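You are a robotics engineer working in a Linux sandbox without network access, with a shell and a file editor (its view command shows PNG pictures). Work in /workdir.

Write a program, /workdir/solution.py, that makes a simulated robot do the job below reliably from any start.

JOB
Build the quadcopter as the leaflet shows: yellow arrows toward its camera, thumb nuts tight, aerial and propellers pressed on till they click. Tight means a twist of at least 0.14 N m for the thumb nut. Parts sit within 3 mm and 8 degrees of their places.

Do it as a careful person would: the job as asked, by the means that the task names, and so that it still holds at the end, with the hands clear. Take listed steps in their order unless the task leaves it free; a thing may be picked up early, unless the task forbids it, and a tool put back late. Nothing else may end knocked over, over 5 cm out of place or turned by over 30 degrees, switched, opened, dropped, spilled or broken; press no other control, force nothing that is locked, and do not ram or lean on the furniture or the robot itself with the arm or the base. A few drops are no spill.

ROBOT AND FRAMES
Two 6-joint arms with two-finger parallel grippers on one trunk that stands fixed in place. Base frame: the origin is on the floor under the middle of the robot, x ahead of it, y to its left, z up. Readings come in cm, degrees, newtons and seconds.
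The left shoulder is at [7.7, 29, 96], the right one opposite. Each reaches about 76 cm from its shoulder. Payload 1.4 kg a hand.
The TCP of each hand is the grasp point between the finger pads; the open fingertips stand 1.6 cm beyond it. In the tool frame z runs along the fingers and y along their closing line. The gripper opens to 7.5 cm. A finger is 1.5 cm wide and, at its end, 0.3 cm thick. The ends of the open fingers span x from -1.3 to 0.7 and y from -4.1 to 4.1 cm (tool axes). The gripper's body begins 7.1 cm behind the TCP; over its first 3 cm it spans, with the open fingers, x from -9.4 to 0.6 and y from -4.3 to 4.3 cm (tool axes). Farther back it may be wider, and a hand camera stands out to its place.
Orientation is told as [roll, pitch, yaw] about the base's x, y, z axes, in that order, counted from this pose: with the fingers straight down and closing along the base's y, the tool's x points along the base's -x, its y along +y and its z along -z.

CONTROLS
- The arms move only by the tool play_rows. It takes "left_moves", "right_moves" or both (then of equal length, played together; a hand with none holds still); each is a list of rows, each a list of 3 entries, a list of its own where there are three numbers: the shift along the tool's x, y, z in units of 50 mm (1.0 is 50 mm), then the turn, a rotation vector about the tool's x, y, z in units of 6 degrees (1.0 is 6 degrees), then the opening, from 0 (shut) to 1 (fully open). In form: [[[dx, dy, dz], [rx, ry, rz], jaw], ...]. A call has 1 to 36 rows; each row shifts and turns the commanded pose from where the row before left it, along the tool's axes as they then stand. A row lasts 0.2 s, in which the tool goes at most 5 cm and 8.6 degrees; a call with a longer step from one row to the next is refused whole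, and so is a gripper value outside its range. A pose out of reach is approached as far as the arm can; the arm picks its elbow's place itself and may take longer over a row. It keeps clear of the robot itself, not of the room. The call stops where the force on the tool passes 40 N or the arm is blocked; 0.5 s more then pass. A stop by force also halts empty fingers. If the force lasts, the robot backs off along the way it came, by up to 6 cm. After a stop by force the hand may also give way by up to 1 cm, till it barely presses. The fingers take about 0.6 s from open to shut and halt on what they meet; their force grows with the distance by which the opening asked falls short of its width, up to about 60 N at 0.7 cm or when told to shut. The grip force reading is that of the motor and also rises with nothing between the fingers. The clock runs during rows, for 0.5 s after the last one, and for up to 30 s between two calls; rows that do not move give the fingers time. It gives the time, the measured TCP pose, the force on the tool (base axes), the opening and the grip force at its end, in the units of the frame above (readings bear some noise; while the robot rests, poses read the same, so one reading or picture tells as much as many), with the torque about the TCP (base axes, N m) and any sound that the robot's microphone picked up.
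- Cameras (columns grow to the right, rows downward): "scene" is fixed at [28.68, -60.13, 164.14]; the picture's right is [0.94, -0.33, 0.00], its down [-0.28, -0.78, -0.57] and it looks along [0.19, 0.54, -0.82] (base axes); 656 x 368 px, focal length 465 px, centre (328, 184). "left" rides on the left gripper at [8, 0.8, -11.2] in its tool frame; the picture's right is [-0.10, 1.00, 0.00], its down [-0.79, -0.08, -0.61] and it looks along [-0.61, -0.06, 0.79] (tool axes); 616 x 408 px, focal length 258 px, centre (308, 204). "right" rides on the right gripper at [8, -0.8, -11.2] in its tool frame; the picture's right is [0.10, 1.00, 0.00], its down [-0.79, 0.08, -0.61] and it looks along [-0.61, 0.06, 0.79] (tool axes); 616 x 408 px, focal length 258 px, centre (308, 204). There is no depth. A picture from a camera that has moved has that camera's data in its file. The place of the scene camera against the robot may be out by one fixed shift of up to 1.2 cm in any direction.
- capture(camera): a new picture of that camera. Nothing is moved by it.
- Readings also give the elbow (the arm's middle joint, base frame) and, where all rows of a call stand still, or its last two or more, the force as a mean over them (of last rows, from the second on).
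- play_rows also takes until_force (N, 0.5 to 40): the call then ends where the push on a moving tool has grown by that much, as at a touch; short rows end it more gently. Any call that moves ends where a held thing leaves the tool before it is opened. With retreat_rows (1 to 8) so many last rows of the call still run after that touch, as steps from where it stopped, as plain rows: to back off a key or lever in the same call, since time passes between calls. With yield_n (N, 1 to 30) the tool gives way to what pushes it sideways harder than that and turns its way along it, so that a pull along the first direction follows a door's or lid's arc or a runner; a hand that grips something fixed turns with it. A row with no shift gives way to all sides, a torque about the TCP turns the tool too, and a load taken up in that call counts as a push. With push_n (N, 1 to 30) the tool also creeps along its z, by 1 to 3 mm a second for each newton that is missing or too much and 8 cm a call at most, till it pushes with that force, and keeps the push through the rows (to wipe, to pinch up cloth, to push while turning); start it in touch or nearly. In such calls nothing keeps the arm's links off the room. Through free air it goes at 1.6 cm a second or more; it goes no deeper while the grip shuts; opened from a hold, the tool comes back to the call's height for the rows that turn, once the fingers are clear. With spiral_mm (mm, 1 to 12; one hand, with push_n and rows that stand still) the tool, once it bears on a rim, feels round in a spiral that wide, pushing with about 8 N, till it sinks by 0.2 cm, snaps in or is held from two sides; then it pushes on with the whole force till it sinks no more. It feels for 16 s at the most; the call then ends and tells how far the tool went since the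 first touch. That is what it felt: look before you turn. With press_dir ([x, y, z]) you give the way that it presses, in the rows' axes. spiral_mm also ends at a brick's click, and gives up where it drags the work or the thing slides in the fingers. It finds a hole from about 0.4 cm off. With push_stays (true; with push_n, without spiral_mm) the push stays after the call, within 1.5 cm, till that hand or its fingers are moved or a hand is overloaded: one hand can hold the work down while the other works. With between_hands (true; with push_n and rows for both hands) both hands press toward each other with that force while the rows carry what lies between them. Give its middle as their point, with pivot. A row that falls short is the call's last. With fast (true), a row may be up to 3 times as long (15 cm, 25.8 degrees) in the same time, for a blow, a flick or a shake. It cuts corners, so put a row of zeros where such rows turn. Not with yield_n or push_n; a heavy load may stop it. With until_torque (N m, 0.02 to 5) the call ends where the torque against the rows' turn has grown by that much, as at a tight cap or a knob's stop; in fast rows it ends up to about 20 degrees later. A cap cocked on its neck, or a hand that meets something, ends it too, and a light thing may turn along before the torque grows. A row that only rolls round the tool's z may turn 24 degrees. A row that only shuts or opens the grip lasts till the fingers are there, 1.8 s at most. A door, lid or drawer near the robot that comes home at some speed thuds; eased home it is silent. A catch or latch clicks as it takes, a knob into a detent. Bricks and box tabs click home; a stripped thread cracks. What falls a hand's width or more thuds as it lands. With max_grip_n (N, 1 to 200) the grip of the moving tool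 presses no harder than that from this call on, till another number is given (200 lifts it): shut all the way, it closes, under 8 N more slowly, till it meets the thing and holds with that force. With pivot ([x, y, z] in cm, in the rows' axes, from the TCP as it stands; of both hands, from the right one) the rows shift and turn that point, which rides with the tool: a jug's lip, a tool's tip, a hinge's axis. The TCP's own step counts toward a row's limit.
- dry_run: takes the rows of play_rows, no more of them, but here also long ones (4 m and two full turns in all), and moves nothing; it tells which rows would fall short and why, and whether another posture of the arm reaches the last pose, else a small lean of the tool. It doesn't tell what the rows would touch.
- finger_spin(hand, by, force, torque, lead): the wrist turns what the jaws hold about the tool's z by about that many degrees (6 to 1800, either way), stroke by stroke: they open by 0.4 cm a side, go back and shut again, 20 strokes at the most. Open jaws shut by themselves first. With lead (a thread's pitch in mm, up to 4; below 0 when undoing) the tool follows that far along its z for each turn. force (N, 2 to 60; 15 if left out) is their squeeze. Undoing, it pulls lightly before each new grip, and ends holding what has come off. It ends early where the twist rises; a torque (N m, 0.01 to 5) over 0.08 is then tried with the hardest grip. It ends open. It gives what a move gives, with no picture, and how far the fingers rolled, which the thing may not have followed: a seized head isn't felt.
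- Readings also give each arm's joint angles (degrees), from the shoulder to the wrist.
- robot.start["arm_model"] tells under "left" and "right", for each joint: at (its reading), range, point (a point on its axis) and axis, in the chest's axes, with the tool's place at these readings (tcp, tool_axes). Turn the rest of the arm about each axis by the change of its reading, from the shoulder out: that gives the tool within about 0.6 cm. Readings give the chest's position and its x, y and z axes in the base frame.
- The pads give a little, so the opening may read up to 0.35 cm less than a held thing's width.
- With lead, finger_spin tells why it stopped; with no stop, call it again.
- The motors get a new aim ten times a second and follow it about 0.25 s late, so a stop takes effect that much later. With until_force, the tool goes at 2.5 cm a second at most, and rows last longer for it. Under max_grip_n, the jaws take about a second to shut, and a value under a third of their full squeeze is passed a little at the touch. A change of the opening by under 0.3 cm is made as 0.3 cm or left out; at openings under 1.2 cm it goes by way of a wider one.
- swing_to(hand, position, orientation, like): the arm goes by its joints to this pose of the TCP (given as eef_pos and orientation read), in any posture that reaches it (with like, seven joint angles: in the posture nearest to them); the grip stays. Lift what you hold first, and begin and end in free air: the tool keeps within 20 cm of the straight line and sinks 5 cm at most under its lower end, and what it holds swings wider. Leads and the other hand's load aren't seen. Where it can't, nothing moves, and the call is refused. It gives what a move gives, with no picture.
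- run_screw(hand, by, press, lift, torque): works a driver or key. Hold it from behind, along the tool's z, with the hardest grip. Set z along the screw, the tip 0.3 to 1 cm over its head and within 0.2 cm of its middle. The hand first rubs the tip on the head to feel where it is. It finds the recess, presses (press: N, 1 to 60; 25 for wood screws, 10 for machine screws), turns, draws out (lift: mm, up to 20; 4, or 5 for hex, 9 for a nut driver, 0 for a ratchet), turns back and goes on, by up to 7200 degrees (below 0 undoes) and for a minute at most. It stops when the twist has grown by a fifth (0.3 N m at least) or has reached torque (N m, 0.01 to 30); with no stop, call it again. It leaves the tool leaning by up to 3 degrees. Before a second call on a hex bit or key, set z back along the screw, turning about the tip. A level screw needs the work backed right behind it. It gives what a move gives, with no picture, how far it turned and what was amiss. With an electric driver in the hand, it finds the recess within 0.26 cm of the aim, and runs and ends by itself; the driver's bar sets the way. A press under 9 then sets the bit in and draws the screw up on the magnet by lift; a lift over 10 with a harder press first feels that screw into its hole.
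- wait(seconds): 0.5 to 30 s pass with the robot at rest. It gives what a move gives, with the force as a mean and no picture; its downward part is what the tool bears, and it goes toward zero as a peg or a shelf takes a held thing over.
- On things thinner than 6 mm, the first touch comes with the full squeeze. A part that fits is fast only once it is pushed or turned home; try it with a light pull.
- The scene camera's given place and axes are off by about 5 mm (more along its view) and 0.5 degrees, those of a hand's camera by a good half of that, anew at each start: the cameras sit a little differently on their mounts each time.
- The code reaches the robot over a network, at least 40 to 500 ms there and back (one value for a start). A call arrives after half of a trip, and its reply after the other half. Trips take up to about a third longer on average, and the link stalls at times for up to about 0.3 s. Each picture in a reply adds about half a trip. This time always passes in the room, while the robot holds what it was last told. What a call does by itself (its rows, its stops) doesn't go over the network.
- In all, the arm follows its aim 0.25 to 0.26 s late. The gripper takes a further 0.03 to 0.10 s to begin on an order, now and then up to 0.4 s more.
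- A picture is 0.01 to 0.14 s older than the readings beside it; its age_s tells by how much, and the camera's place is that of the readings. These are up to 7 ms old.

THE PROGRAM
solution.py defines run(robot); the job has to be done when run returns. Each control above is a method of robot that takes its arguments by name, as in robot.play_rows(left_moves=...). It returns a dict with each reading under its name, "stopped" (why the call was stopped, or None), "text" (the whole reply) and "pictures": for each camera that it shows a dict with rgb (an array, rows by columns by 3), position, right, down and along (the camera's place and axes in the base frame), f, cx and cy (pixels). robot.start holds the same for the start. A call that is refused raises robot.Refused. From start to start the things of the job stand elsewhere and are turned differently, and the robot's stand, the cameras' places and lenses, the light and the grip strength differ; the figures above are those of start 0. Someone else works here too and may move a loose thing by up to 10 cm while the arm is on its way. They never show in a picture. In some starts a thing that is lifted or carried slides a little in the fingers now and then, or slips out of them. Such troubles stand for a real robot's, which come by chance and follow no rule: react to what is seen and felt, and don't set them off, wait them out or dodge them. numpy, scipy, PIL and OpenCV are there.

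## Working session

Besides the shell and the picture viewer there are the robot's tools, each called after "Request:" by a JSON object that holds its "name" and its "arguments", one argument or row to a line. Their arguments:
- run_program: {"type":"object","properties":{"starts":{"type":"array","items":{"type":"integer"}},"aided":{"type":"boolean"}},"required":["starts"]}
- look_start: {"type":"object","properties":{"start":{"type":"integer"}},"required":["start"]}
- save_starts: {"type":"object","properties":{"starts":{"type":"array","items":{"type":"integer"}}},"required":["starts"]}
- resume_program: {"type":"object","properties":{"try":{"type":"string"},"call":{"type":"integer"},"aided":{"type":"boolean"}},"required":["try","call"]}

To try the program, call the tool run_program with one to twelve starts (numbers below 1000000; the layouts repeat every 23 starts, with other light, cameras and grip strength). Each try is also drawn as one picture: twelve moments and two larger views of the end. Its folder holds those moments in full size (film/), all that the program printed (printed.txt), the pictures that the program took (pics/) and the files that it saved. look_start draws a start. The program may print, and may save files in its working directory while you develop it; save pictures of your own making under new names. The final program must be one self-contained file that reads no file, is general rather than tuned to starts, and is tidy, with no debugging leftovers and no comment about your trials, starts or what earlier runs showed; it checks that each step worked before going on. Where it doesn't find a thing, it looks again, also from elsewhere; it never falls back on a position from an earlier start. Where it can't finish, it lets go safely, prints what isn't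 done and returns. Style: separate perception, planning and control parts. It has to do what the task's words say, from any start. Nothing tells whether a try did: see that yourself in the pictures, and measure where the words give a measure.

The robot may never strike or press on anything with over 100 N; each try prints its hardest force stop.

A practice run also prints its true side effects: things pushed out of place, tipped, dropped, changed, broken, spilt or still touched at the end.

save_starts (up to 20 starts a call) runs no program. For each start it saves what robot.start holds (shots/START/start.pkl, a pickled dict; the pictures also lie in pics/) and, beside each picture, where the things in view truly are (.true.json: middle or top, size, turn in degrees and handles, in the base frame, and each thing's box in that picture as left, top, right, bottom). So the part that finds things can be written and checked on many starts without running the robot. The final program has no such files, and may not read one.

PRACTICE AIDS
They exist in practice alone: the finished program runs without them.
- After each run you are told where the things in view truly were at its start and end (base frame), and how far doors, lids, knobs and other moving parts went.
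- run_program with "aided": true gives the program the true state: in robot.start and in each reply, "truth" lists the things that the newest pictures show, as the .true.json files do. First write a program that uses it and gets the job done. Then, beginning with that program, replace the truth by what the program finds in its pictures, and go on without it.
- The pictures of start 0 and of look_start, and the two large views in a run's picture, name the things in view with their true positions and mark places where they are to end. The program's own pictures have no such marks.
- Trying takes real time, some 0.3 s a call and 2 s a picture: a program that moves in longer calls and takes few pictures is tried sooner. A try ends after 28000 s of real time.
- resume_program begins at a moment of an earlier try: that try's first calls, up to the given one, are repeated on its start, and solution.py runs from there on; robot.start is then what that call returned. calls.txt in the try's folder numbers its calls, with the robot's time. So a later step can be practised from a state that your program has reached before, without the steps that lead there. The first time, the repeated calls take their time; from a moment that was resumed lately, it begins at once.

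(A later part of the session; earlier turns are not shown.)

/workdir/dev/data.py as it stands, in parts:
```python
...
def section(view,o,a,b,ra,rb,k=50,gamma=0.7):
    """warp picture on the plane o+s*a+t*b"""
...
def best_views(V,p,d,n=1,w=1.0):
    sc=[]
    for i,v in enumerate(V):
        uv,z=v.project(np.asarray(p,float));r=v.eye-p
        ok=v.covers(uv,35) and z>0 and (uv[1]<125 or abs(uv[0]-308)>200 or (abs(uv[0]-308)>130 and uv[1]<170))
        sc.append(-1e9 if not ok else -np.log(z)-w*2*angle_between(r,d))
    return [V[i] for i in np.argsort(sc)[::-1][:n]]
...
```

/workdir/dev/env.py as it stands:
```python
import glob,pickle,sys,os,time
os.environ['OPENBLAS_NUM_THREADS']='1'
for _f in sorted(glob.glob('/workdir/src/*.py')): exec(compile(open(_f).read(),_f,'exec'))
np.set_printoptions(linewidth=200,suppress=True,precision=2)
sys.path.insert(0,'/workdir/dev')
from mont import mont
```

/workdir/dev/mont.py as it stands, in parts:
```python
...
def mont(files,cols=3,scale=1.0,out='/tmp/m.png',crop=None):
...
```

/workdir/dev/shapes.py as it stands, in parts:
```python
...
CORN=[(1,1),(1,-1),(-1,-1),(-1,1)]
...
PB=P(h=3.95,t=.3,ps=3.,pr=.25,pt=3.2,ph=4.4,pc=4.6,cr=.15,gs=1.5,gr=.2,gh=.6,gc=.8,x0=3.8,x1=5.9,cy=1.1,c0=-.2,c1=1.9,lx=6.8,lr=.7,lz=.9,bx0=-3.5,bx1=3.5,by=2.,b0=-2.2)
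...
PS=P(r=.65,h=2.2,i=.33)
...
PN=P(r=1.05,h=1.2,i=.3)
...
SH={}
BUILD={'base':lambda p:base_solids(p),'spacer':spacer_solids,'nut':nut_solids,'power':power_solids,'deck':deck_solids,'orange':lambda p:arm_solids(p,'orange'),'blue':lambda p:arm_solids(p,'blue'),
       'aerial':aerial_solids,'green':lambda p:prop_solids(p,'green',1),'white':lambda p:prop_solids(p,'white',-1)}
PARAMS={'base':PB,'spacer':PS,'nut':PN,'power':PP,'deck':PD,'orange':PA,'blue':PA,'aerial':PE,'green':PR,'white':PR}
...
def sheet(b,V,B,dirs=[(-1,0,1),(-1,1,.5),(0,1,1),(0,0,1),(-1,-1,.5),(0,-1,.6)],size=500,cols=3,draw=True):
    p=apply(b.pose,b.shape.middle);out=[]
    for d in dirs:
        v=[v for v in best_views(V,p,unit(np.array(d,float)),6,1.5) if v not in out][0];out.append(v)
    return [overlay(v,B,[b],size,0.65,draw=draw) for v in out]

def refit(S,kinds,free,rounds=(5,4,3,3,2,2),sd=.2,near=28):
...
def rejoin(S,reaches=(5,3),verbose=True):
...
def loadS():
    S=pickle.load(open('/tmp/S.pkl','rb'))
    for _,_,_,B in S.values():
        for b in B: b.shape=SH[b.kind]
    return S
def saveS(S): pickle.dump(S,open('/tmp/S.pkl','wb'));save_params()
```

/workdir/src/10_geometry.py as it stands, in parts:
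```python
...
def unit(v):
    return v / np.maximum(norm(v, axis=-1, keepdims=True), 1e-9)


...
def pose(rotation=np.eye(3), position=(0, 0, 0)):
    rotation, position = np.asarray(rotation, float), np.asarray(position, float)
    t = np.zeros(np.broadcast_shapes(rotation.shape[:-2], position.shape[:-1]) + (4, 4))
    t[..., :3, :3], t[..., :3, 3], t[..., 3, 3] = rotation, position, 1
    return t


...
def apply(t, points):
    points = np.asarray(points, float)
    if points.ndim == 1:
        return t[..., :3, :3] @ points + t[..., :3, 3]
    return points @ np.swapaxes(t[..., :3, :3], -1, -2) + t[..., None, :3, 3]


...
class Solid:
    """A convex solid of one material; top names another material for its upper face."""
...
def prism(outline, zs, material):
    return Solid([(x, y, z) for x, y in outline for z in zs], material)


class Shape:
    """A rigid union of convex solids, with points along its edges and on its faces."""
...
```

```bash
cd /workdir; cat dev/all.py dev/data.py dev/shapes.py
```

```text
exec(open('/workdir/dev/env.py').read());exec(open('/workdir/dev/data.py').read());exec(open('/workdir/dev/shapes.py').read())
def mkstance(chain,d,pic=None):
    k=chain.side
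    return Stance(chain,lens_pose(pic)@inverse(chain.mount) if pic is not None else read_pose(d,k),read_joints(d,k),d[k+'_width'])
def mkview(ch,side,pic,d,other=None):
    st={k:mkstance(ch[k],d if k==side or other is None else other,pic if k==side else None) for k in SIDES if k==side or other is not None or k+'_eef_pos' in d}
    v=View(pic,side,st);set_mat(v);return v
def set_mat(v):
    g=np.stack(np.meshgrid(np.arange(38,70,1.),np.arange(-35,38,1.),[75.]),-1).reshape(-1,3)
    uv,z=v.project(g);ok=v.covers(uv)&(z>1);uv=uv[ok].astype(int);uv=uv[v.clear_of_hand()[uv[:,1],uv[:,0]]>0]
    if len(uv)>50: v.mat_colour=np.median(v.rgb[uv[:,1],uv[:,0]],0).astype(np.float32)
def load_views(s,extra=True):
    st,out=pickle.load(open(f'/workdir/runs/005_start{s}/cal.pkl','rb'))
    ch={k:Chain(st,k) for k in SIDES};cal=pickle.load(open(f'/workdir/runs/005_start{s}/calib.pkl','rb'))
    for k in SIDES: ch[k].calibration=np.r_[cal[k],np.zeros(6)]
    V=[mkview(ch,o['side'],o['pic'],o['d']) for o in out]
    if s==0 and extra:
        last=None
        for d in pickle.load(open('/workdir/runs/004_start0/log.pkl','rb'))[2:]:
            if 'clock' in d: last=d
            else:
                for k,p in d['pictures'].items(): V.append(mkview(ch,k,p,last))
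        for o in pickle.load(open('/workdir/runs/006_start0/x.pkl','rb'))[1]: V.append(mkview(ch,o['side'],o['pic'],o['d']))
    return st,ch,V
def section(view,o,a,b,ra,rb,k=50,gamma=0.7):
    """warp picture on the plane o+s*a+t*b"""
    s=np.arange(ra[0],ra[1],1/k);t=np.arange(rb[1],rb[0],-1/k)
    P=np.asarray(o)+s[None,:,None]*a+t[:,None,None]*b;uv,_=view.project(P)
    im=cv2.remap(view.rgb[...,::-1].copy(),uv[...,0].astype(np.float32),uv[...,1].astype(np.float32),cv2.INTER_CUBIC)
    im=(255*(im/255.)**gamma).astype(np.uint8)
    for x in range(math.ceil(ra[0]),math.ceil(ra[1])):
        for y in range(math.ceil(rb[0]),math.ceil(rb[1])):
            cv2.drawMarker(im,(int((x-ra[0])*k),int((rb[1]-y)*k)),(255,0,255) if x and y else (0,255,0),cv2.MARKER_CROSS,5)
    return im
def best_views(V,p,d,n=1,w=1.0):
    sc=[]
    for i,v in enumerate(V):
        uv,z=v.project(np.asarray(p,float));r=v.eye-p
        ok=v.covers(uv,35) and z>0 and (uv[1]<125 or abs(uv[0]-308)>200 or (abs(uv[0]-308)>130 and uv[1]<170))
        sc.append(-1e9 if not ok else -np.log(z)-w*2*angle_between(r,d))
    return [V[i] for i in np.argsort(sc)[::-1][:n]]
def overlay(view,bodies,show,size=460,gamma=0.75,pad=1.05,draw=True,box=None):
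    """zoomed crop round show[0] with the outlines of show"""
    stage=Stage(view,bodies);show=[b for b in show] or stage.fingers
    uv,_=view.project(apply(show[0].seen_at(view),show[0].shape.corners))
    c=(uv.min(0)+uv.max(0))/2;h=min(np.ptp(uv,axis=0).max()/2*pad+3,300)
    if box is not None: c,h=np.array(box[:2],float),box[2]
    k=size/2/h;M=np.array([[k,0,size/2-k*c[0]],[0,k,size/2-k*c[1]]])
    im=cv2.warpAffine(view.rgb[...,::-1].copy(),M,(size,size),flags=cv2.INTER_CUBIC);im=(255*(im/255.)**gamma).astype(np.uint8)
    for b in show if draw else []:
        o=Outline(stage,b,2)
        if not len(o.rows): continue
        _,g,t=o.misses(0.8)
        for p,n,tt in zip(o.pixels@M[:,:2].T+M[:,2],o.across,t):
            d=np.array([-n[1],n[0]])*min(k*.5,3);cv2.line(im,tuple(((p-d)*16).astype(int)),tuple(((p+d)*16).astype(int)),(0,255,0) if tt>.4 else (255,0,255),1,cv2.LINE_AA,4)
    return im
class P(dict):
    __getattr__=dict.__getitem__
def section_solids(secs,sign):
    ring=lambda z,x0,x1,yi,yo:[(x0,sign*yi,z),(x1,sign*yi,z),(x0,sign*yo,z),(x1,sign*yo,z)]
    return [Solid(ring(*a)+ring(*b),'dark') for a,b in zip(secs,secs[1:])]
PF=P(b=.65,z0=1.6,a0=-.7,i0=0,o0=.15, z1=-1.,a1=-2.2,i1=0,o1=.58, z2=-5.1,a2=-5.2,i2=.3,o2=2.25, z3=-6.9,a3=-6.5,i3=.45,o3=2.3)
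def finger_solids(p,sign=1):
    return section_solids([(p[f'z{k}'],p[f'a{k}'],p.b,p[f'i{k}'],p[f'o{k}']) for k in range(4)],sign)
FINGERS=[Shape(finger_solids(PF,s)) for s in (1,-1)]
PALM=Shape([box((-9.4,.6),(-4.3,4.3),(-9,-7.1),'dark'),box((-8.5,.6),(-3.9,3.9),(-7.1,-6.),'dark'),rod(3,(-15,-9),'dark',at=(-4.4,0),sides=8)])
def hand_bodies(stance,own):
    return [Body(FINGERS[0],shift(y=stance.width/2),stance.side),Body(FINGERS[1],shift(y=-stance.width/2),stance.side),Body(PALM,np.eye(4),stance.side)]
def edge_weights(shape,solids):
    """edge points as a linear map of the corners"""
    W=np.zeros((len(shape.edge_points),len(shape.corners)));first=np.cumsum([0]+[len(s.corners) for s in solids])
    for i,(p,t,f) in enumerate(zip(shape.edge_points,shape.edge_tangents,shape.edge_faces[:,0])):
        k=np.searchsorted(shape.starts,f,'right')-1;d=solids[k].corners-p;s=d@t;on=np.flatnonzero(norm(d-s[:,None]*t,axis=1)<1e-5)
        a,b=on[s[on].argmin()],on[s[on].argmax()];u=-s[a]/(s[b]-s[a]);W[i,first[k]+a]=1-u;W[i,first[k]+b]=u
    return W
def fit_params(models,p,free,fits,rounds=(3,2,2),sd=.15,verbose=True):
    """models: list of (builder(p)->solids, setter(shape), is_mine(body)); fits: list of Fit"""
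    p0=np.array([p[k] for k in free]);n=len(free)
    for reach in rounds:
        D={}
        for build,setter in models:
            solids=build(p);shape=Shape(solids);setter(shape);W=edge_weights(shape,solids);d=[]
            for k in free:
                q=P(p);q[k]+=1e-3;d.append(W@(np.vstack([s.corners for s in build(q)])-shape.corners)/1e-3)
            D[shape]=np.stack(d,-1)
        H=np.eye(n)/sd**2;g=(p0-[p[k] for k in free])/sd**2;res=[]
        for fit in fits:
            fit.run(reach);A=np.zeros((fit.size,fit.size));r=np.zeros(fit.size);B=np.zeros((fit.size,n));tol=max(reach/3,.7)
            for th,inf,way in fit._priors(): A[np.ix_(fit.slots[th],fit.slots[th])]+=inf;r[fit.slots[th]]+=inf@way
            for o in fit.outlines:
                pts,gaps,trust=o.misses(tol);pull=np.sum(o.view.pixel_rates(pts)*o.across[...,None],1)
                w=trust*np.where(o.clear,1,.3)/.8**2
                used,rates=fit._links(o);K=np.hstack([pull,np.cross(pts,pull)])@rates;A[np.ix_(used,used)]+=K.T*w@K;r[used]+=K.T*w@gaps
                if o.body.shape not in D: continue
                J=np.einsum('ni,nik->nk',pull@o.body.seen_at(o.view)[:3,:3],D[o.body.shape][o.rows])
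                H+=J.T*w@J;g+=J.T*w@gaps;B[used]+=K.T*w@J;res.append(np.c_[gaps,trust])
            H-=B.T@np.linalg.solve(A,B);g-=B.T@np.linalg.solve(A,r)
        step=np.linalg.solve(H,g)
        for k,s in zip(free,step): p[k]+=s
        res=np.vstack(res)
    for build,setter in models: setter(Shape(build(p)))
    if verbose:
        s=np.sqrt(np.diag(np.linalg.inv(H)));print('n',len(res),'trust %.2f rms %.2f'%(res[:,1].mean(),np.sqrt(np.average(res[:,0]**2,weights=res[:,1]))),'last step %.3f'%abs(step).max())
        print(', '.join(f'{k}={p[k]:.3f}'+(f'(±{e:.2f})' if e>.015 else '') for k,e in zip(free,s)))
PF.update(b=.6,z0=1.55,a0=-.55,i0=0,o0=.22,z1=-.9,a1=-2.4,i1=0,o1=.6,z2=-5.2,a2=-6.6,i2=.35,o2=2.33,a3=-8)
FINGERS[:]=[Shape(finger_solids(PF,s)) for s in (1,-1)]
CORN=[(1,1),(1,-1),(-1,-1),(-1,1)]
def disc(r,z,m,at=(0,0),sides=12): return rod(r,(z-.02,z+.005),m,at=at,sides=sides)
PB=P(h=3.95,t=.3,ps=3.,pr=.25,pt=3.2,ph=4.4,pc=4.6,cr=.15,gs=1.5,gr=.2,gh=.6,gc=.8,x0=3.8,x1=5.9,cy=1.1,c0=-.2,c1=1.9,lx=6.8,lr=.7,lz=.9,bx0=-3.5,bx1=3.5,by=2.,b0=-2.2)
def base_solids(p):
    s=[box((-p.h,p.h),(-p.h,p.h),(-p.t,0),'dark'),box((p.x0,p.x1),(-p.cy,p.cy),(p.c0,p.c1),'yellow'),
       rod(p.lr,(p.x1,p.lx),'dark',sides=12).placed(shift(z=p.lz)@turn(Y,np.pi/2)),box((p.bx0,p.bx1),(-p.by,p.by),(p.b0,-p.t),'mixed')]
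    for a,b in CORN:
        s+=[rod(p.pr,(0,p.pt),'dark',at=(a*p.ps,b*p.ps),sides=8),lathe([(p.pr,p.pt),(p.pr,p.ph),(p.cr,p.pc)],'mixed',at=(a*p.ps,b*p.ps),sides=8),
            lathe([(p.gr,0),(p.gr,p.gh),(p.gr/2,p.gc)],'mixed',at=(a*p.gs,b*p.gs),sides=8)]
    return s
LOOSE=np.diag(np.r_[[1.]*3,rad([10]*3)]**-2)
PB.update(x0=4.2,x1=6.3,lx=7.3,bx0=-3.8,bx1=4.4,by=2.3,b0=-1.8)
PS=P(r=.65,h=2.2,i=.33)
def spacer_solids(p): return [rod(p.r,(0,p.h),'red'),disc(p.i,p.h,'dark'),disc(p.i,.015,'dark')]
PN=P(r=1.05,h=1.2,i=.3)
def nut_solids(p): return [rod(p.r,(0,p.h),'yellow'),disc(p.i,p.h,'dark'),disc(p.i,.015,'dark')]
def rounded(h,c): return [(a*x,b*y) for a,b in CORN for x,y in ((h,h-c),(h-c,h))]
PP=P(h=4.1,c=.25,t=.2,hs=3.,hr=.3,x0=-1.7,x1=1.7,y=1.6,z=1.6,kx=-2.8,ky=.8,kr=.5,kz=1.4,a0=.9,a1=2.2,aw=.8)
def power_solids(p):
    s=[prism(rounded(p.h,p.c),(0,p.t),'green'),box((p.x0,p.x1),(-p.y,p.y),(p.t,p.z),'mixed'),prism([(p.a0,-p.aw),(p.a0,p.aw),(p.a1,0)],(p.z-.01,p.z+.01),'yellow')]
    s+=[rod(p.kr,(p.t,p.kz),'dark','white',at=(p.kx,b*p.ky),sides=12) for b in (1,-1)]
    return s+[disc(p.hr,p.t,'mixed',(a*p.hs,b*p.hs),8) for a,b in CORN]
PD=P(h=4.1,c=.25,t=.3,hs=3.,hr=.3,x0=-2.4,x1=2.4,y=1.35,z=1.6,sx=-1.,sr=.7,sz=2.9,si=.3,a0=.9,a1=2.3,aw=.9)
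def deck_solids(p):
    s=[prism(rounded(p.h,p.c),(0,p.t),'dark'),box((p.x0,p.x1),(-p.y,p.y),(p.t,p.z),'dark'),prism([(p.a0,-p.aw),(p.a0,p.aw),(p.a1,0)],(p.z-.01,p.z+.01),'yellow')]
    s+=[rod(p.sr,(p.z,p.sz),'mixed','white',at=(p.sx,0),sides=16),disc(p.si,p.sz,'dark',(p.sx,0),8)]
    return s+[disc(p.hr,p.t,'mixed',(a*p.hs,b*p.hs),8) for a,b in CORN]
PA=P(x0=-2.8,x1=1.2,rw=.85,rt=.8,bw=.8,bt=.8,m=8.95,mr=1.6,m0=0.,mt=.8,br=1.4,bz=2.4,sr=.25,sz=3.3,fr=.6,fr2=.8,f0=-1.8,hr=.3,ix=-2.12,ir=.25,s0=4.3,s1=4.9,sw=.9,st=1.1,ww=.35,wt=1.,w0=2.2)
def arm_solids(p,c):
    return [box((p.x0,p.x1),(-p.rw,p.rw),(0,p.rt),c),box((p.x1,p.m),(-p.bw,p.bw),(0,p.bt),c),rod(p.mr,(p.m0,p.mt),c,at=(p.m,0)),
            rod(p.br,(p.mt,p.bz),'mixed',at=(p.m,0)),rod(p.sr,(p.bz,p.sz),'mixed',at=(p.m,0),sides=8),lathe([(p.fr,p.f0),(p.fr2,p.m0)],'dark',at=(p.m,0),sides=12),
            box((p.s0,p.s1),(-p.sw,p.sw),(-.05,p.st),'dark'),box((p.w0,p.m),(-p.ww,p.ww),(p.bt,p.wt),'mixed'),disc(p.hr,p.rt,'mixed',sides=8),disc(p.ir,p.rt,'mixed',(p.ix,0),8)]
PE=P(pr=.22,p0=0.,c0=.8,c1=1.3,cr=.6,sr=.3,h0=5.2,h1=6.8,hr=1.9,ch=.25)
def aerial_solids(p):
    return [rod(p.pr,(p.p0,p.c0),'mixed',sides=8),rod(p.cr,(p.c0,p.c1),'dark',sides=12),rod(p.sr,(p.c1,p.h0),'dark',sides=8),lathe([(p.hr-p.ch,p.h0),(p.hr,p.h0+p.ch),(p.hr,p.h1-p.ch),(p.hr-p.ch,p.h1)],'white')]
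PR=P(r=.78,h1=1.4,r2=.55,h2=1.9,r3=.15,h3=2.1,w0=.3,y0=0,z0=.5,t0=.1,x1=2.2,w1=.8,y1=0,z1=.5,t1=.3,x2=4.5,w2=.65,y2=0,z2=.5,t2=.15,x3=6.35,w3=.15,y3=0,z3=.5,t3=0.03,x0=.6)
def prop_solids(p,c,hand=1):
    ring=lambda k:[(p[f'x{k}'],hand*(p[f'y{k}']+a*p[f'w{k}']),p[f'z{k}']+a*p[f't{k}']+b*(.06 if k else .15)) for a,b in CORN]
    blade=[Solid(ring(k)+ring(k+1),c) for k in range(3)]
    return [lathe([(p.r,0),(p.r,p.h1),(p.r2,p.h2),(p.r3,p.h3)],c,sides=12)]+blade+[b.placed(turn(Z,np.pi)) for b in blade]
SH={}
BUILD={'base':lambda p:base_solids(p),'spacer':spacer_solids,'nut':nut_solids,'power':power_solids,'deck':deck_solids,'orange':lambda p:arm_solids(p,'orange'),'blue':lambda p:arm_solids(p,'blue'),
       'aerial':aerial_solids,'green':lambda p:prop_solids(p,'green',1),'white':lambda p:prop_solids(p,'white',-1)}
PARAMS={'base':PB,'spacer':PS,'nut':PN,'power':PP,'deck':PD,'orange':PA,'blue':PA,'aerial':PE,'green':PR,'white':PR}
if os.path.exists('/workdir/dev/params.pkl'):
    for k,q in pickle.load(open('/workdir/dev/params.pkl','rb')).items(): PARAMS[k].update({a:b for a,b in q.items() if a in PARAMS[k]})
def save_params(): pickle.dump({k:dict(q) for k,q in PARAMS.items()},open('/workdir/dev/params.pkl','wb'))
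for k in BUILD: SH[k]=Shape(BUILD[k](PARAMS[k]))
def mk(kind,T): b=Body(SH[kind],T);b.kind=kind;return b
def truth_bodies(s,V):
    import json
    T={};out=[]
    for f in glob.glob(f'/workdir/shots/{s}/pics/*.true.json'):
        for t in json.load(open(f))['things']: T[tuple(t['centre'])]=t
    for t in T.values():
        c=shift(*t['centre'])@turn(Z,rad(t['yaw']));n=t['name'];b=None
        if n=='spacer': b=mk('spacer',c@shift(z=-1.1))
        if n=='thumb nut': b=mk('nut',c@shift(z=-.6))
        if n=='power board' : b=mk('power',c@turn(Z,-np.pi/2)@shift(z=-.85))
        if n=='controller deck': b=mk('deck',c@turn(Z,-np.pi/2)@shift(z=-1.45))
        if n=='motor arm':
            at=c@turn(Y,-rad(t['tilt']))@shift(-3.9-.25,0,-.95);p=apply(at,[-1,0,.8]);cols=[v.rgb[tuple(v.project(p)[0].astype(int)[::-1])] for v in V if v.covers(v.project(p)[0]) and v.project(p)[1]>3 and v.clear_of_hand()[tuple(v.project(p)[0].astype(int)[::-1])]]
            m=np.median(cols,0) if cols else [1,0,0];b=mk('orange' if m[0]>m[2] else 'blue',at)
        if b: b.truth=b.pose.copy();b.tilt=t['tilt'];out.append(b)
    return out
def belief(b,sd=1.,ang=10): return (b.pose.copy(),np.diag(np.r_[[sd]*3,rad([ang]*3)]**-2.))
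def sheet(b,V,B,dirs=[(-1,0,1),(-1,1,.5),(0,1,1),(0,0,1),(-1,-1,.5),(0,-1,.6)],size=500,cols=3,draw=True):
    p=apply(b.pose,b.shape.middle);out=[]
    for d in dirs:
        v=[v for v in best_views(V,p,unit(np.array(d,float)),6,1.5) if v not in out][0];out.append(v)
    return [overlay(v,B,[b],size,0.65,draw=draw) for v in out]

def refit(S,kinds,free,rounds=(5,4,3,3,2,2),sd=.2,near=28):
    p=PARAMS[kinds[0]];fits=[]
    for st,ch,V,B in S.values():
        mine=[b for b in B if b.kind in kinds]
        for b in mine:
            c=apply(b.pose,b.shape.middle)
            W=[v for v in V if v.covers(v.project(c)[0],-10) and 3<v.project(c)[1] and norm(c-v.eye)<near and not getattr(v,'bad',0)]
            if len(W)<2: continue
            f=Fit(W,B,{b:belief(b,.5,5)})
            means={v.stance:v.stance.fix.copy() for v in W}
            def pri(f=f,means=means):
                for body,(m,i) in f.beliefs.items(): yield body,i,offset(body.pose,m)
                for s in f.stances: yield s,np.diag((Fit.FIX_SPREAD/4)**-2),offset(s.fix,means[s])
            f._priors=pri;fits.append(f)
    def setter(k):
        def f(shape):
            SH[k]=shape
            for _,_,_,B in S.values():
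                for b in B:
                    if b.kind==k: b.shape=shape
        return f
    print(kinds,end=' ');fit_params([(BUILD[k],setter(k)) for k in kinds],p,free,fits,rounds,sd)
def rejoin(S,reaches=(5,3),verbose=True):
    for s,(st,ch,V,B) in S.items():
        bel={b:((b.truth,belief(b,.04,1 if b.tilt==0 else 5)[1]) if b.kind in('spacer','nut') else belief(b,.5,5)) for b in B}
        f=Fit(V,B,bel,chains=ch).run(*reaches)
        for v in V:
            t=[o.misses(.8)[2] for o in f.outlines if o.view is v and not o.body.carrier];v.trust=np.concatenate(t).mean() if t else 0;v.n=sum(map(len,t));v.bad=v.trust<.45 or v.n<150
        if verbose:
            print(s,'fix sd',np.array([offset(np.eye(4),v.stance.fix) for v in V if not v.bad]).std(0)*[1,1,1,57,57,57],'bad',[(i,round(v.trust,2),v.n) for i,v in enumerate(V) if v.bad and v.n>=150])
            for k in SIDES: c=ch[k].calibration;print(np.degrees(c[:10]),c[10:13],np.degrees(c[13:16]),c[16:19],np.degrees(c[19:]))
def loadS():
    S=pickle.load(open('/tmp/S.pkl','rb'))
    for _,_,_,B in S.values():
        for b in B: b.shape=SH[b.kind]
    return S
def saveS(S): pickle.dump(S,open('/tmp/S.pkl','wb'));save_params()
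```

```bash
cd /workdir; cat dev/env.py; cat dev/mont.py
cat > /tmp/a.py <<'E'
exec(open('/workdir/dev/all.py').read())
import time
S=loadS();t=time.time()
rejoin(S);print(time.time()-t)
for k,p in PARAMS.items(): print(k,{a:round(float(b),2) for a,b in p.items()})
saveS(S)
E
python3 /tmp/a.py
```

```text
import glob,pickle,sys,os,time
os.environ['OPENBLAS_NUM_THREADS']='1'
for _f in sorted(glob.glob('/workdir/src/*.py')): exec(compile(open(_f).read(),_f,'exec'))
np.set_printoptions(linewidth=200,suppress=True,precision=2)
sys.path.insert(0,'/workdir/dev')
from mont import mont
import sys,cv2,numpy as np,glob,os
def mont(files,cols=3,scale=1.0,out='/tmp/m.png',crop=None):
    ims=[]
    for f in files:
        im=cv2.imread(f) if isinstance(f,str) else f
        if crop: im=im[crop[1]:crop[3],crop[0]:crop[2]]
        im=cv2.resize(im,None,fx=scale,fy=scale,interpolation=cv2.INTER_CUBIC if scale>1 else cv2.INTER_AREA)
        if isinstance(f,str): cv2.putText(im,os.path.basename(f)[:-4],(3,14),0,0.5,(0,255,255),1)
        ims.append(im)
    h=max(i.shape[0] for i in ims);w=max(i.shape[1] for i in ims)
    ims=[np.pad(i,((0,h-i.shape[0]),(0,w-i.shape[1]),(0,0))) for i in ims]
    while len(ims)%cols: ims.append(np.zeros_like(ims[0]))
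    cv2.imwrite(out,np.vstack([np.hstack(ims[i:i+cols]) for i in range(0,len(ims),cols)]))
if __name__=='__main__':
    a=sys.argv[1:];cols=int(a[0]);sc=float(a[1]);crop=None
    if ',' in a[2]: crop=[int(x) for x in a[2].split(',')];a=a[1:]
    mont(a[2:],cols,sc,crop=crop)
0 fix sd [0.09 0.07 0.05 0.08 0.12 0.12] bad []
[-0.07  0.54  0.06  3.96 -0.8  -1.12  0.01 -0.    0.05  0.07] [ 0.14 -0.11 -0.24] [-0.1  -0.15 -0.14] [ 1.67 -0.1  -0.37] [ 0.39 -1.05  0.07]
[-0.14 -0.15 -0.51  2.26  0.11  2.63  0.01 -0.    0.03  0.05] [-0.11  0.17  0.45] [ 0.06 -0.2  -0.04] [ 0.51  0.06 -0.54] [ 0.02 -0.42 -0.14]
3 fix sd [0.06 0.06 0.05 0.09 0.11 0.1 ] bad []
[-0.29  1.22  0.59  1.61 -0.67  0.03  0.01  0.    0.05  0.06] [-0.43  0.2  -0.3 ] [-0.01 -0.07  0.12] [ 1.09 -0.14  0.25] [ 0.13 -1.43  0.29]
[-0.23 -0.1  -0.01  0.47 -1.06 -1.16  0.01  0.    0.03  0.05] [-0.18 -0.03 -0.01] [ 0.12 -0.04  0.01] [ 0.12 -0.15 -0.35] [ 0.33 -0.74 -0.23]
9 fix sd [0.06 0.07 0.04 0.07 0.09 0.1 ] bad []
[ 0.14  0.44 -0.52 -1.91  0.88  0.47  0.01 -0.    0.04  0.05] [ 0.05  0.19 -0.08] [ 0.09 -0.16 -0.16] [-1.05 -0.11  0.12] [ 0.36 -0.58 -0.14]
[-0.07 -0.63  0.55 -1.66 -0.16 -1.18  0.02 -0.    0.02  0.05] [-0.11 -0.2  -0.34] [-0.03 -0.07 -0.05] [-0.48  0.2  -0.56] [ 0.21 -0.94 -0.07]
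13.934667110443115
base {'h': 4.09, 't': 0.19, 'ps': 2.99, 'pr': 0.24, 'pt': 3.24, 'ph': 4.43, 'pc': 4.55, 'cr': 0.16, 'gs': 1.54, 'gr': 0.19, 'gh': 0.63, 'gc': 0.85, 'x0': 4.46, 'x1': 6.32, 'cy': 0.98, 'c0': -0.04, 'c1': 1.91, 'lx': 7.15, 'lr': 0.61, 'lz': 1.12, 'bx0': -3.91, 'bx1': 4.49, 'by': 2.28, 'b0': -1.64}
spacer {'r': 0.64, 'h': 2.06, 'i': 0.28}
nut {'r': 1.08, 'h': 0.9, 'i': 0.29}
power {'h': 4.15, 'c': 0.32, 't': 0.01, 'hs': 2.98, 'hr': 0.24, 'x0': -1.53, 'x1': 1.69, 'y': 1.57, 'z': 1.3, 'kx': -3.06, 'ky': 0.69, 'kr': 0.44, 'kz': 1.6, 'a0': 1.19, 'a1': 1.77, 'aw': 0.78}
deck {'h': 4.16, 'c': 0.32, 't': 0.05, 'hs': 3.04, 'hr': 0.26, 'x0': -2.63, 'x1': 2.26, 'y': 1.34, 'z': 1.57, 'sx': -1.18, 'sr': 0.75, 'sz': 2.72, 'si': 0.3, 'a0': 0.79, 'a1': 2.3, 'aw': 1.07}
orange {'x0': -2.9, 'x1': 1.19, 'rw': 0.8, 'rt': 0.94, 'bw': 0.81, 'bt': 0.77, 'm': 8.86, 'mr': 1.59, 'm0': -0.05, 'mt': 0.85, 'br': 1.36, 'bz': 2.33, 'sr': 0.27, 'sz': 3.24, 'fr': 0.72, 'fr2': 0.85, 'f0': -1.78, 'hr': 0.3, 'ix': -2.08, 'ir': 0.25, 's0': 4.44, 's1': 5.25, 'sw': 0.82, 'st': 1.07, 'ww': 0.26, 'wt': 0.91, 'w0': 2.22}
blue {'x0': -2.9, 'x1': 1.19, 'rw': 0.8, 'rt': 0.94, 'bw': 0.81, 'bt': 0.77, 'm': 8.86, 'mr': 1.59, 'm0': -0.05, 'mt': 0.85, 'br': 1.36, 'bz': 2.33, 'sr': 0.27, 'sz': 3.24, 'fr': 0.72, 'fr2': 0.85, 'f0': -1.78, 'hr': 0.3, 'ix': -2.08, 'ir': 0.25, 's0': 4.44, 's1': 5.25, 'sw': 0.82, 'st': 1.07, 'ww': 0.26, 'wt': 0.91, 'w0': 2.22}
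aerial {'pr': 0.22, 'p0': 0.0, 'c0': 0.8, 'c1': 1.3, 'cr': 0.6, 'sr': 0.3, 'h0': 5.2, 'h1': 6.8, 'hr': 1.9, 'ch': 0.25}
green {'r': 0.78, 'h1': 1.4, 'r2': 0.55, 'h2': 1.9, 'r3': 0.15, 'h3': 2.1, 'w0': 0.3, 'y0': 0.0, 'z0': 0.5, 't0': 0.1, 'x1': 2.2, 'w1': 0.8, 'y1': 0.0, 'z1': 0.5, 't1': 0.3, 'x2': 4.5, 'w2': 0.65, 'y2': 0.0, 'z2': 0.5, 't2': 0.15, 'x3': 6.35, 'w3': 0.15, 'y3': 0.0, 'z3': 0.5, 't3': 0.03, 'x0': 0.6}
white {'r': 0.78, 'h1': 1.4, 'r2': 0.55, 'h2': 1.9, 'r3': 0.15, 'h3': 2.1, 'w0': 0.3, 'y0': 0.0, 'z0': 0.5, 't0': 0.1, 'x1': 2.2, 'w1': 0.8, 'y1': 0.0, 'z1': 0.5, 't1': 0.3, 'x2': 4.5, 'w2': 0.65, 'y2': 0.0, 'z2': 0.5, 't2': 0.15, 'x3': 6.35, 'w3': 0.15, 'y3': 0.0, 'z3': 0.5, 't3': 0.03, 'x0': 0.6}
```

```bash
cd /workdir; cat > /tmp/a.py <<'E'
exec(open('/workdir/dev/all.py').read())
S=loadS();t=time.time()
PP.update(t=.2,z=1.45,kz=1.7);PD.update(t=.2,z=1.7,sz=2.9);PN.update(h=1.1);PS.update(h=2.2)
for k in BUILD: SH[k]=Shape(BUILD[k](PARAMS[k]))
S=loadS()
for it in range(2):
  refit(S,['base'],list(PB))
  refit(S,['spacer'],list(PS))
  refit(S,['nut'],list(PN))
  refit(S,['power'],list(PP))
  refit(S,['deck'],list(PD))
  refit(S,['orange','blue'],list(PA))
  if it==0: rejoin(S,verbose=False)
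saveS(S);print(time.time()-t)
st,ch,V,B=S[0]
ims=[]
for k in ('nut','power','deck'):
    b=[b for b in B if b.kind==k][0];ims+=sheet(b,V,B,dirs=[(-1,0,.5),(0,0,1),(-1,-1,.5),(-1,1,.5)],size=400)
mont(ims,4)
E
python3 /tmp/a.py
```

```text
['base'] n 4262 trust 0.42 rms 0.41 last step 0.025
h=4.112, t=0.105(±0.02), ps=2.996, pr=0.238, pt=3.200(±0.04), ph=4.490(±0.03), pc=4.575(±0.02), cr=0.177, gs=1.549, gr=0.189, gh=0.650(±0.06), gc=0.911(±0.02), x0=4.481, x1=6.305, cy=0.944, c0=0.207(±0.02), c1=1.981(±0.02), lx=7.156, lr=0.603, lz=1.162(±0.02), bx0=-3.907(±0.09), bx1=4.507(±0.02), by=2.274(±0.03), b0=-1.583(±0.06)
['spacer'] n 4045 trust 0.69 rms 0.28 last step 0.001
r=0.633, h=2.079, i=0.296
['nut'] n 4288 trust 0.75 rms 0.37 last step 0.000
r=1.047, h=1.099, i=0.299
['power'] n 2120 trust 0.66 rms 0.38 last step 0.067
h=4.112, c=0.304(±0.02), t=0.226, hs=2.992, hr=0.253, x0=-1.453, x1=1.700(±0.03), y=1.604, z=1.423(±0.02), kx=-3.063, ky=0.696, kr=0.448, kz=1.647(±0.02), a0=1.236(±0.04), a1=1.748(±0.06), aw=0.727(±0.16)
['deck'] n 6528 trust 0.55 rms 0.35 last step 0.012
h=4.116, c=0.294, t=0.217, hs=3.023, hr=0.283, x0=-2.722, x1=2.247, y=1.343, z=1.680, sx=-1.206, sr=0.756, sz=2.786, si=0.302, a0=0.755, a1=2.260(±0.02), aw=1.075
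['orange', 'blue'] n 15440 trust 0.61 rms 0.43 last step 0.015
x0=-2.926, x1=1.123(±0.02), rw=0.817, rt=0.953, bw=0.766, bt=0.914, m=8.820, mr=1.594, m0=-0.013, mt=0.771, br=1.359, bz=2.362, sr=0.304, sz=3.232(±0.02), fr=0.688(±0.03), fr2=0.859(±0.15), f0=-1.710(±0.05), hr=0.301, ix=-2.063, ir=0.248, s0=4.435, s1=5.216, sw=0.804, st=1.128, ww=0.342, wt=1.104, w0=2.197
['base'] n 4277 trust 0.43 rms 0.41 last step 0.034
h=4.131, t=0.065, ps=3.001, pr=0.239, pt=3.144(±0.04), ph=4.498(±0.03), pc=4.616, cr=0.169, gs=1.553, gr=0.184, gh=0.649(±0.08), gc=0.929(±0.02), x0=4.499, x1=6.315, cy=0.942, c0=0.237(±0.02), c1=2.022(±0.02), lx=7.163, lr=0.599, lz=1.185(±0.02), bx0=-3.916(±0.09), bx1=4.529(±0.02), by=2.252(±0.03), b0=-1.539(±0.06)
['spacer'] n 3934 trust 0.69 rms 0.28 last step 0.002
r=0.634, h=2.081, i=0.296
['nut'] n 4202 trust 0.75 rms 0.37 last step 0.001
r=1.047, h=1.102, i=0.298
['power'] n 2120 trust 0.65 rms 0.37 last step 0.061
h=4.120, c=0.307(±0.02), t=0.231, hs=3.003, hr=0.253, x0=-1.434, x1=1.696(±0.03), y=1.611, z=1.430(±0.02), kx=-3.069, ky=0.697, kr=0.450, kz=1.653(±0.02), a0=1.044(±0.04), a1=1.751(±0.09), aw=0.700(±0.12)
['deck'] n 6286 trust 0.54 rms 0.35 last step 0.012
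h=4.112, c=0.284, t=0.242, hs=3.023, hr=0.303, x0=-2.758, x1=2.246, y=1.369, z=1.698, sx=-1.208, sr=0.758, sz=2.803, si=0.301, a0=0.755, a1=2.263(±0.02), aw=1.075
['orange', 'blue'] n 15691 trust 0.61 rms 0.43 last step 0.019
x0=-2.922, x1=1.114(±0.02), rw=0.816, rt=0.955, bw=0.758, bt=0.934, m=8.810, mr=1.593, m0=-0.006, mt=0.773, br=1.359, bz=2.365, sr=0.348, sz=3.195(±0.02), fr=0.691(±0.03), fr2=0.850(±0.15), f0=-1.691(±0.05), hr=0.300, ix=-2.059, ir=0.248, s0=4.434, s1=5.211, sw=0.801, st=1.133, ww=0.344, wt=1.106, w0=2.197
34.41443204879761
```

View /tmp/m.png

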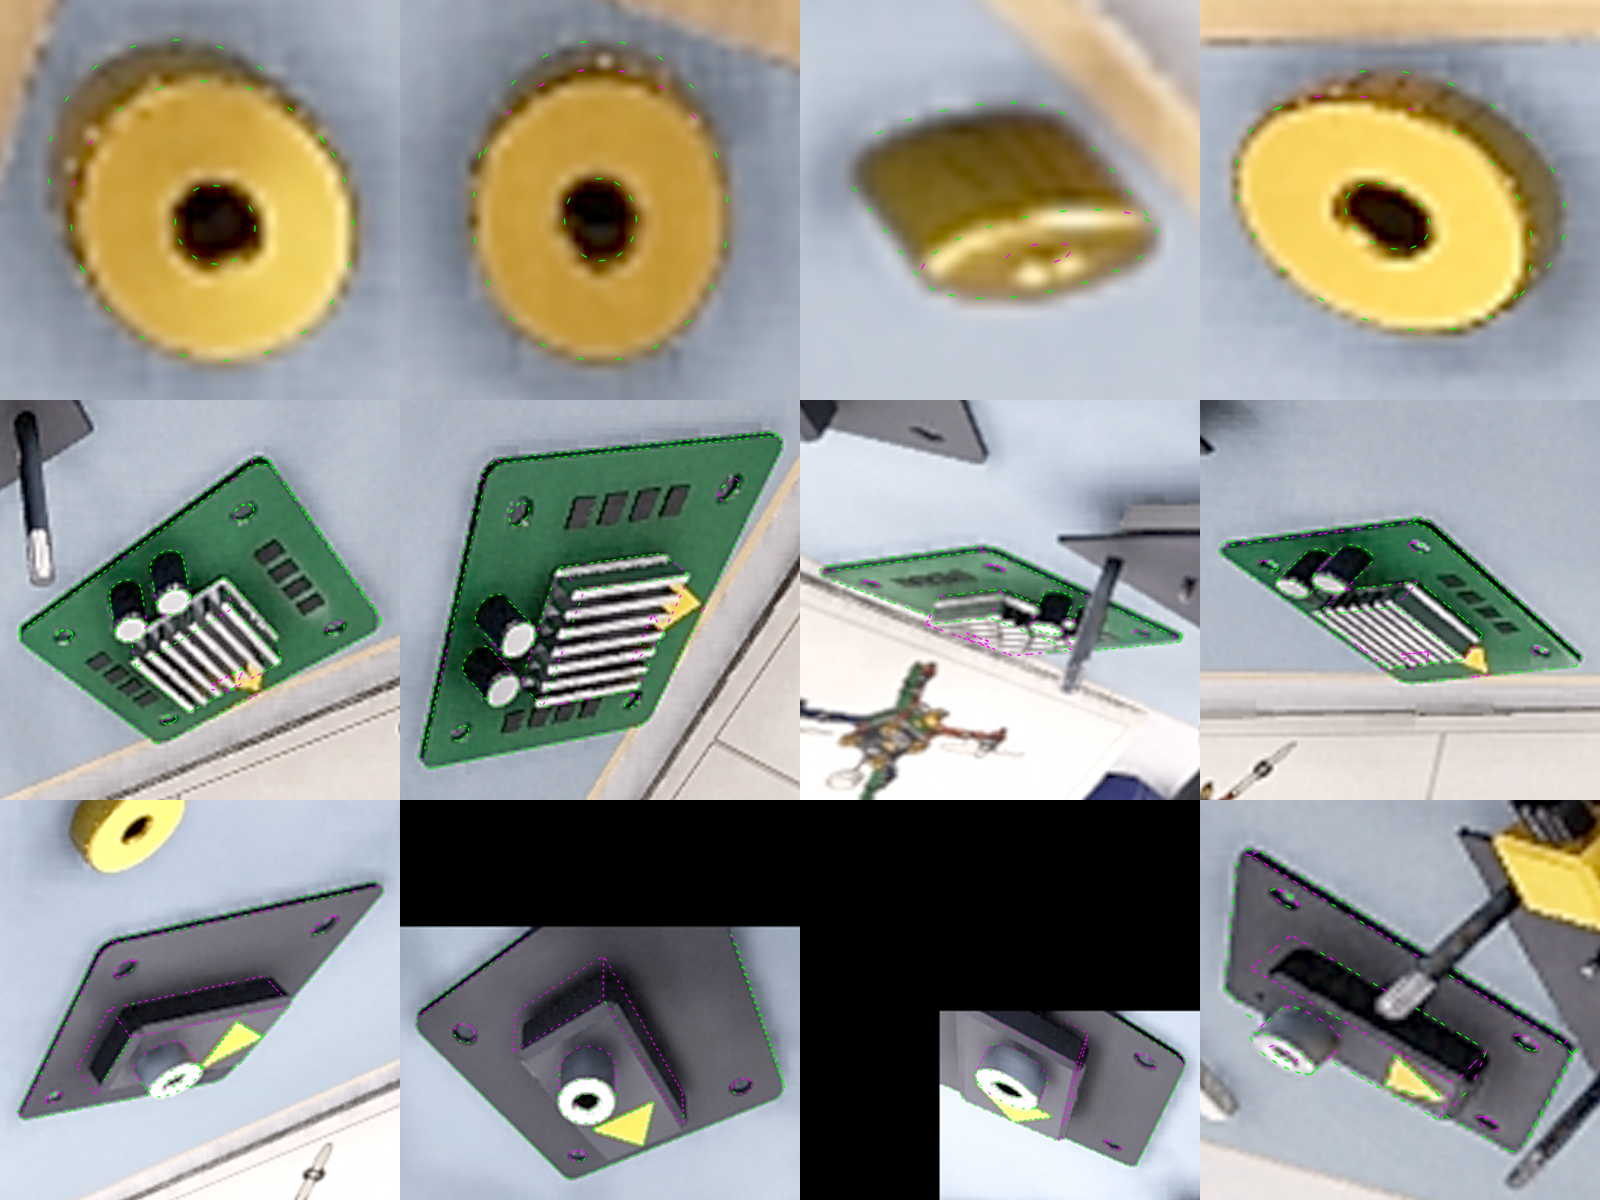

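```bash
cd /workdir; cat > /tmp/a.py <<'E'
exec(open('/workdir/dev/all.py').read())
import json
S=loadS()
PD.update(x0=-2.25);PP.update(a0=1.5,a1=2.6,aw=.8,x0=-1.6,x1=1.6)
refit(S,['power'],list(PP),sd=.1);refit(S,['deck'],[k for k in PD if k not in('x0','x1')],sd=.1)
saveS(S)
ims=[]
st,ch,V,B=S[0]
for k,z in (('power',1.43),('power',.23),('deck',1.7)):
    b=[b for b in B if b.kind==k][0]
    for d in [(0,0,1),(-1,-1,1)]:
        v=best_views(V,b.pose[:3,3],unit(np.array(d,float)))[0]
        ims.append(section(v,apply(b.pose,[0,0,z]),b.pose[:3,0],b.pose[:3,1],(-4.5,4.5),(-4.5,4.5),k=50))
mont(ims,3)
for s in S:
    T={}
    for f in glob.glob(f'/workdir/shots/{s}/pics/*.true.json'):
        for t in json.load(open(f))['things']: T[tuple(t['centre'])]=t
    for t in T.values():
        if t['name'] not in ('spacer','thumb nut','motor arm'): print(s,{k:v for k,v in t.items() if k!='box'})
E
python3 /tmp/a.py
```

```text
['power'] n 2113 trust 0.66 rms 0.37 last step 0.029
h=4.117, c=0.306(±0.02), t=0.231, hs=3.004, hr=0.255, x0=-1.476, x1=1.680(±0.03), y=1.610, z=1.420(±0.02), kx=-3.069, ky=0.697, kr=0.449, kz=1.653(±0.02), a0=1.358(±0.04), a1=2.618(±0.08), aw=0.768(±0.05)
['deck'] n 6270 trust 0.55 rms 0.35 last step 0.011
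h=4.109, c=0.282, t=0.244, hs=3.021, hr=0.306, y=1.423, z=1.692, sx=-1.204, sr=0.758, sz=2.804, si=0.300, a0=0.763, a1=2.264(±0.02), aw=1.078
0 {'name': 'power board', 'centre': [68.4, 5.5, 75.8], 'size': [8.2, 8.2, 1.7], 'yaw': 100.0, 'tilt': 0, 'foot_top_z': [75.0, 76.7]}
0 {'name': 'controller deck', 'centre': [61.5, -9.7, 76.4], 'size': [8.2, 8.2, 2.9], 'yaw': 146.0, 'tilt': 0, 'foot_top_z': [75.0, 77.9]}
0 {'name': 'satellite aerial', 'centre': [57.2, 23.5, 76.2], 'size': [3.8, 3.8, 6.8], 'yaw': 139.0, 'tilt': 74, 'foot_top_z': [73.2, 79.3]}
0 {'name': 'propeller', 'centre': [37.7, -27.3, 75.8], 'size': [12.7, 1.7, 2.1], 'yaw': -61.0, 'tilt': 93, 'foot_top_z': [74.9, 76.8]}
3 {'name': 'power board', 'centre': [66.0, -31.5, 76.6], 'size': [8.2, 8.2, 1.7], 'yaw': -90.0, 'tilt': 0, 'foot_top_z': [75.8, 77.5]}
3 {'name': 'controller deck', 'centre': [61.9, -19.2, 76.4], 'size': [8.2, 8.2, 2.9], 'yaw': 156.0, 'tilt': 0, 'foot_top_z': [75.0, 77.9]}
3 {'name': 'satellite aerial', 'centre': [66.0, 18.3, 76.2], 'size': [3.8, 3.8, 6.8], 'yaw': 160.0, 'tilt': 74, 'foot_top_z': [72.9, 79.6]}
3 {'name': 'propeller', 'centre': [37.6, -42.9, 75.8], 'size': [12.7, 1.7, 2.1], 'yaw': -72.0, 'tilt': 93, 'foot_top_z': [74.9, 76.8]}
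9 {'name': 'power board', 'centre': [75.4, -32.4, 75.6], 'size': [8.2, 8.2, 1.7], 'yaw': -129.0, 'tilt': 8, 'foot_top_z': [74.0, 77.2]}
9 {'name': 'controller deck', 'centre': [58.9, -11.1, 76.4], 'size': [8.2, 8.2, 2.9], 'yaw': -10.0, 'tilt': 0, 'foot_top_z': [75.0, 77.9]}
9 {'name': 'satellite aerial', 'centre': [63.1, 33.8, 76.2], 'size': [3.8, 3.8, 6.8], 'yaw': -50.0, 'tilt': 74, 'foot_top_z': [72.9, 79.6]}
9 {'name': 'propeller', 'centre': [36.9, -31.5, 75.8], 'size': [12.7, 1.7, 2.1], 'yaw': 110.0, 'tilt': 90, 'foot_top_z': [74.7, 76.9]}
```

View /tmp/m.png

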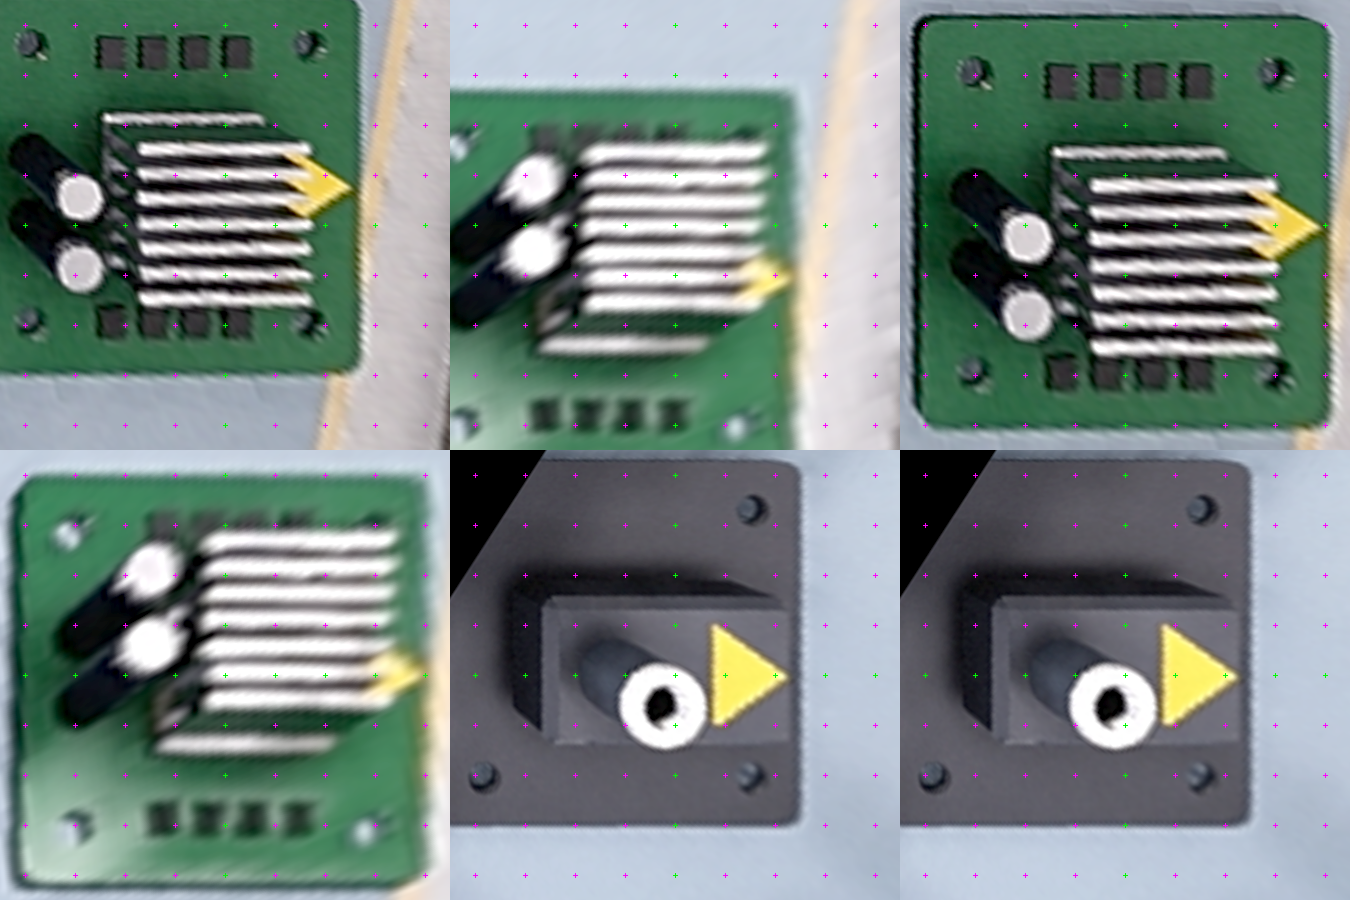

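```bash
cd /workdir; python3 - <<'E'
s=open('dev/shapes.py').read()
s=s.replace("prism([(p.a0,-p.aw),(p.a0,p.aw),(p.a1,0)],(p.z-.01,p.z+.01),'yellow')]\n    s+=[rod(p.kr","prism([(p.a0,-p.aw),(p.a0,p.aw),(p.a1,0)],(p.t-.01,p.t+.01),'yellow')]\n    s+=[rod(p.kr")
s=s.replace("box((p.x0,p.x1),(-p.y,p.y),(p.t,p.z),'dark'),prism","Solid([(a*(p.x1-c),b*(p.y-c),z) for a,b in CORN for c,z in((0,p.t),(0,p.z-p.ch),(p.ch,p.z))],'dark'),prism").replace("a0=.9,a1=2.3,aw=.9)","a0=.9,a1=2.3,aw=.9,ch=.2)")
open('dev/shapes.py','w').write(s)
E
cat > /tmp/a.py <<'E'
exec(open('/workdir/dev/all.py').read())
import json
PD.update(x1=2.6,y=1.5);PP.update(a0=2.6,a1=3.9,aw=.7,x0=-1.7,x1=1.7)
for k in BUILD: SH[k]=Shape(BUILD[k](PARAMS[k]))
S=loadS()
refit(S,['power'],list(PP),sd=.1);refit(S,['deck'],[k for k in PD if k not in('x0','ch')],sd=.1)
saveS(S)
ims=[]
for s,(st,ch,V,B) in S.items():
    T={}
    for f in glob.glob(f'/workdir/shots/{s}/pics/*.true.json'):
        for t in json.load(open(f))['things']: T[t['name']]=t
    c=np.array(T['satellite aerial']['centre'])
    for d in [(0,0,1),(-1,-1,.6),(-1,1,.6)]:
        v=best_views(V,c,unit(np.array(d,float)))[0]
        ims.append(section(v,c,X,Y,(-5,5),(-5,5),k=45))
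mont(ims,3)
E
python3 /tmp/a.py
```

```text
['power'] n 2063 trust 0.67 rms 0.37 last step 0.012
h=4.117, c=0.304(±0.02), t=0.233, hs=3.002, hr=0.255, x0=-1.505, x1=1.684(±0.03), y=1.607, z=1.429(±0.02), kx=-3.069, ky=0.697, kr=0.449, kz=1.655(±0.02), a0=2.649(±0.09), a1=3.921(±0.06), aw=0.781(±0.07)
['deck'] n 6970 trust 0.51 rms 0.36 last step 0.011
h=4.110, c=0.282, t=0.243, hs=3.014, hr=0.310, x1=2.476, y=1.492, z=1.676, sx=-1.198, sr=0.756, sz=2.802, si=0.300, a0=0.776, a1=2.288(±0.02), aw=1.073
```

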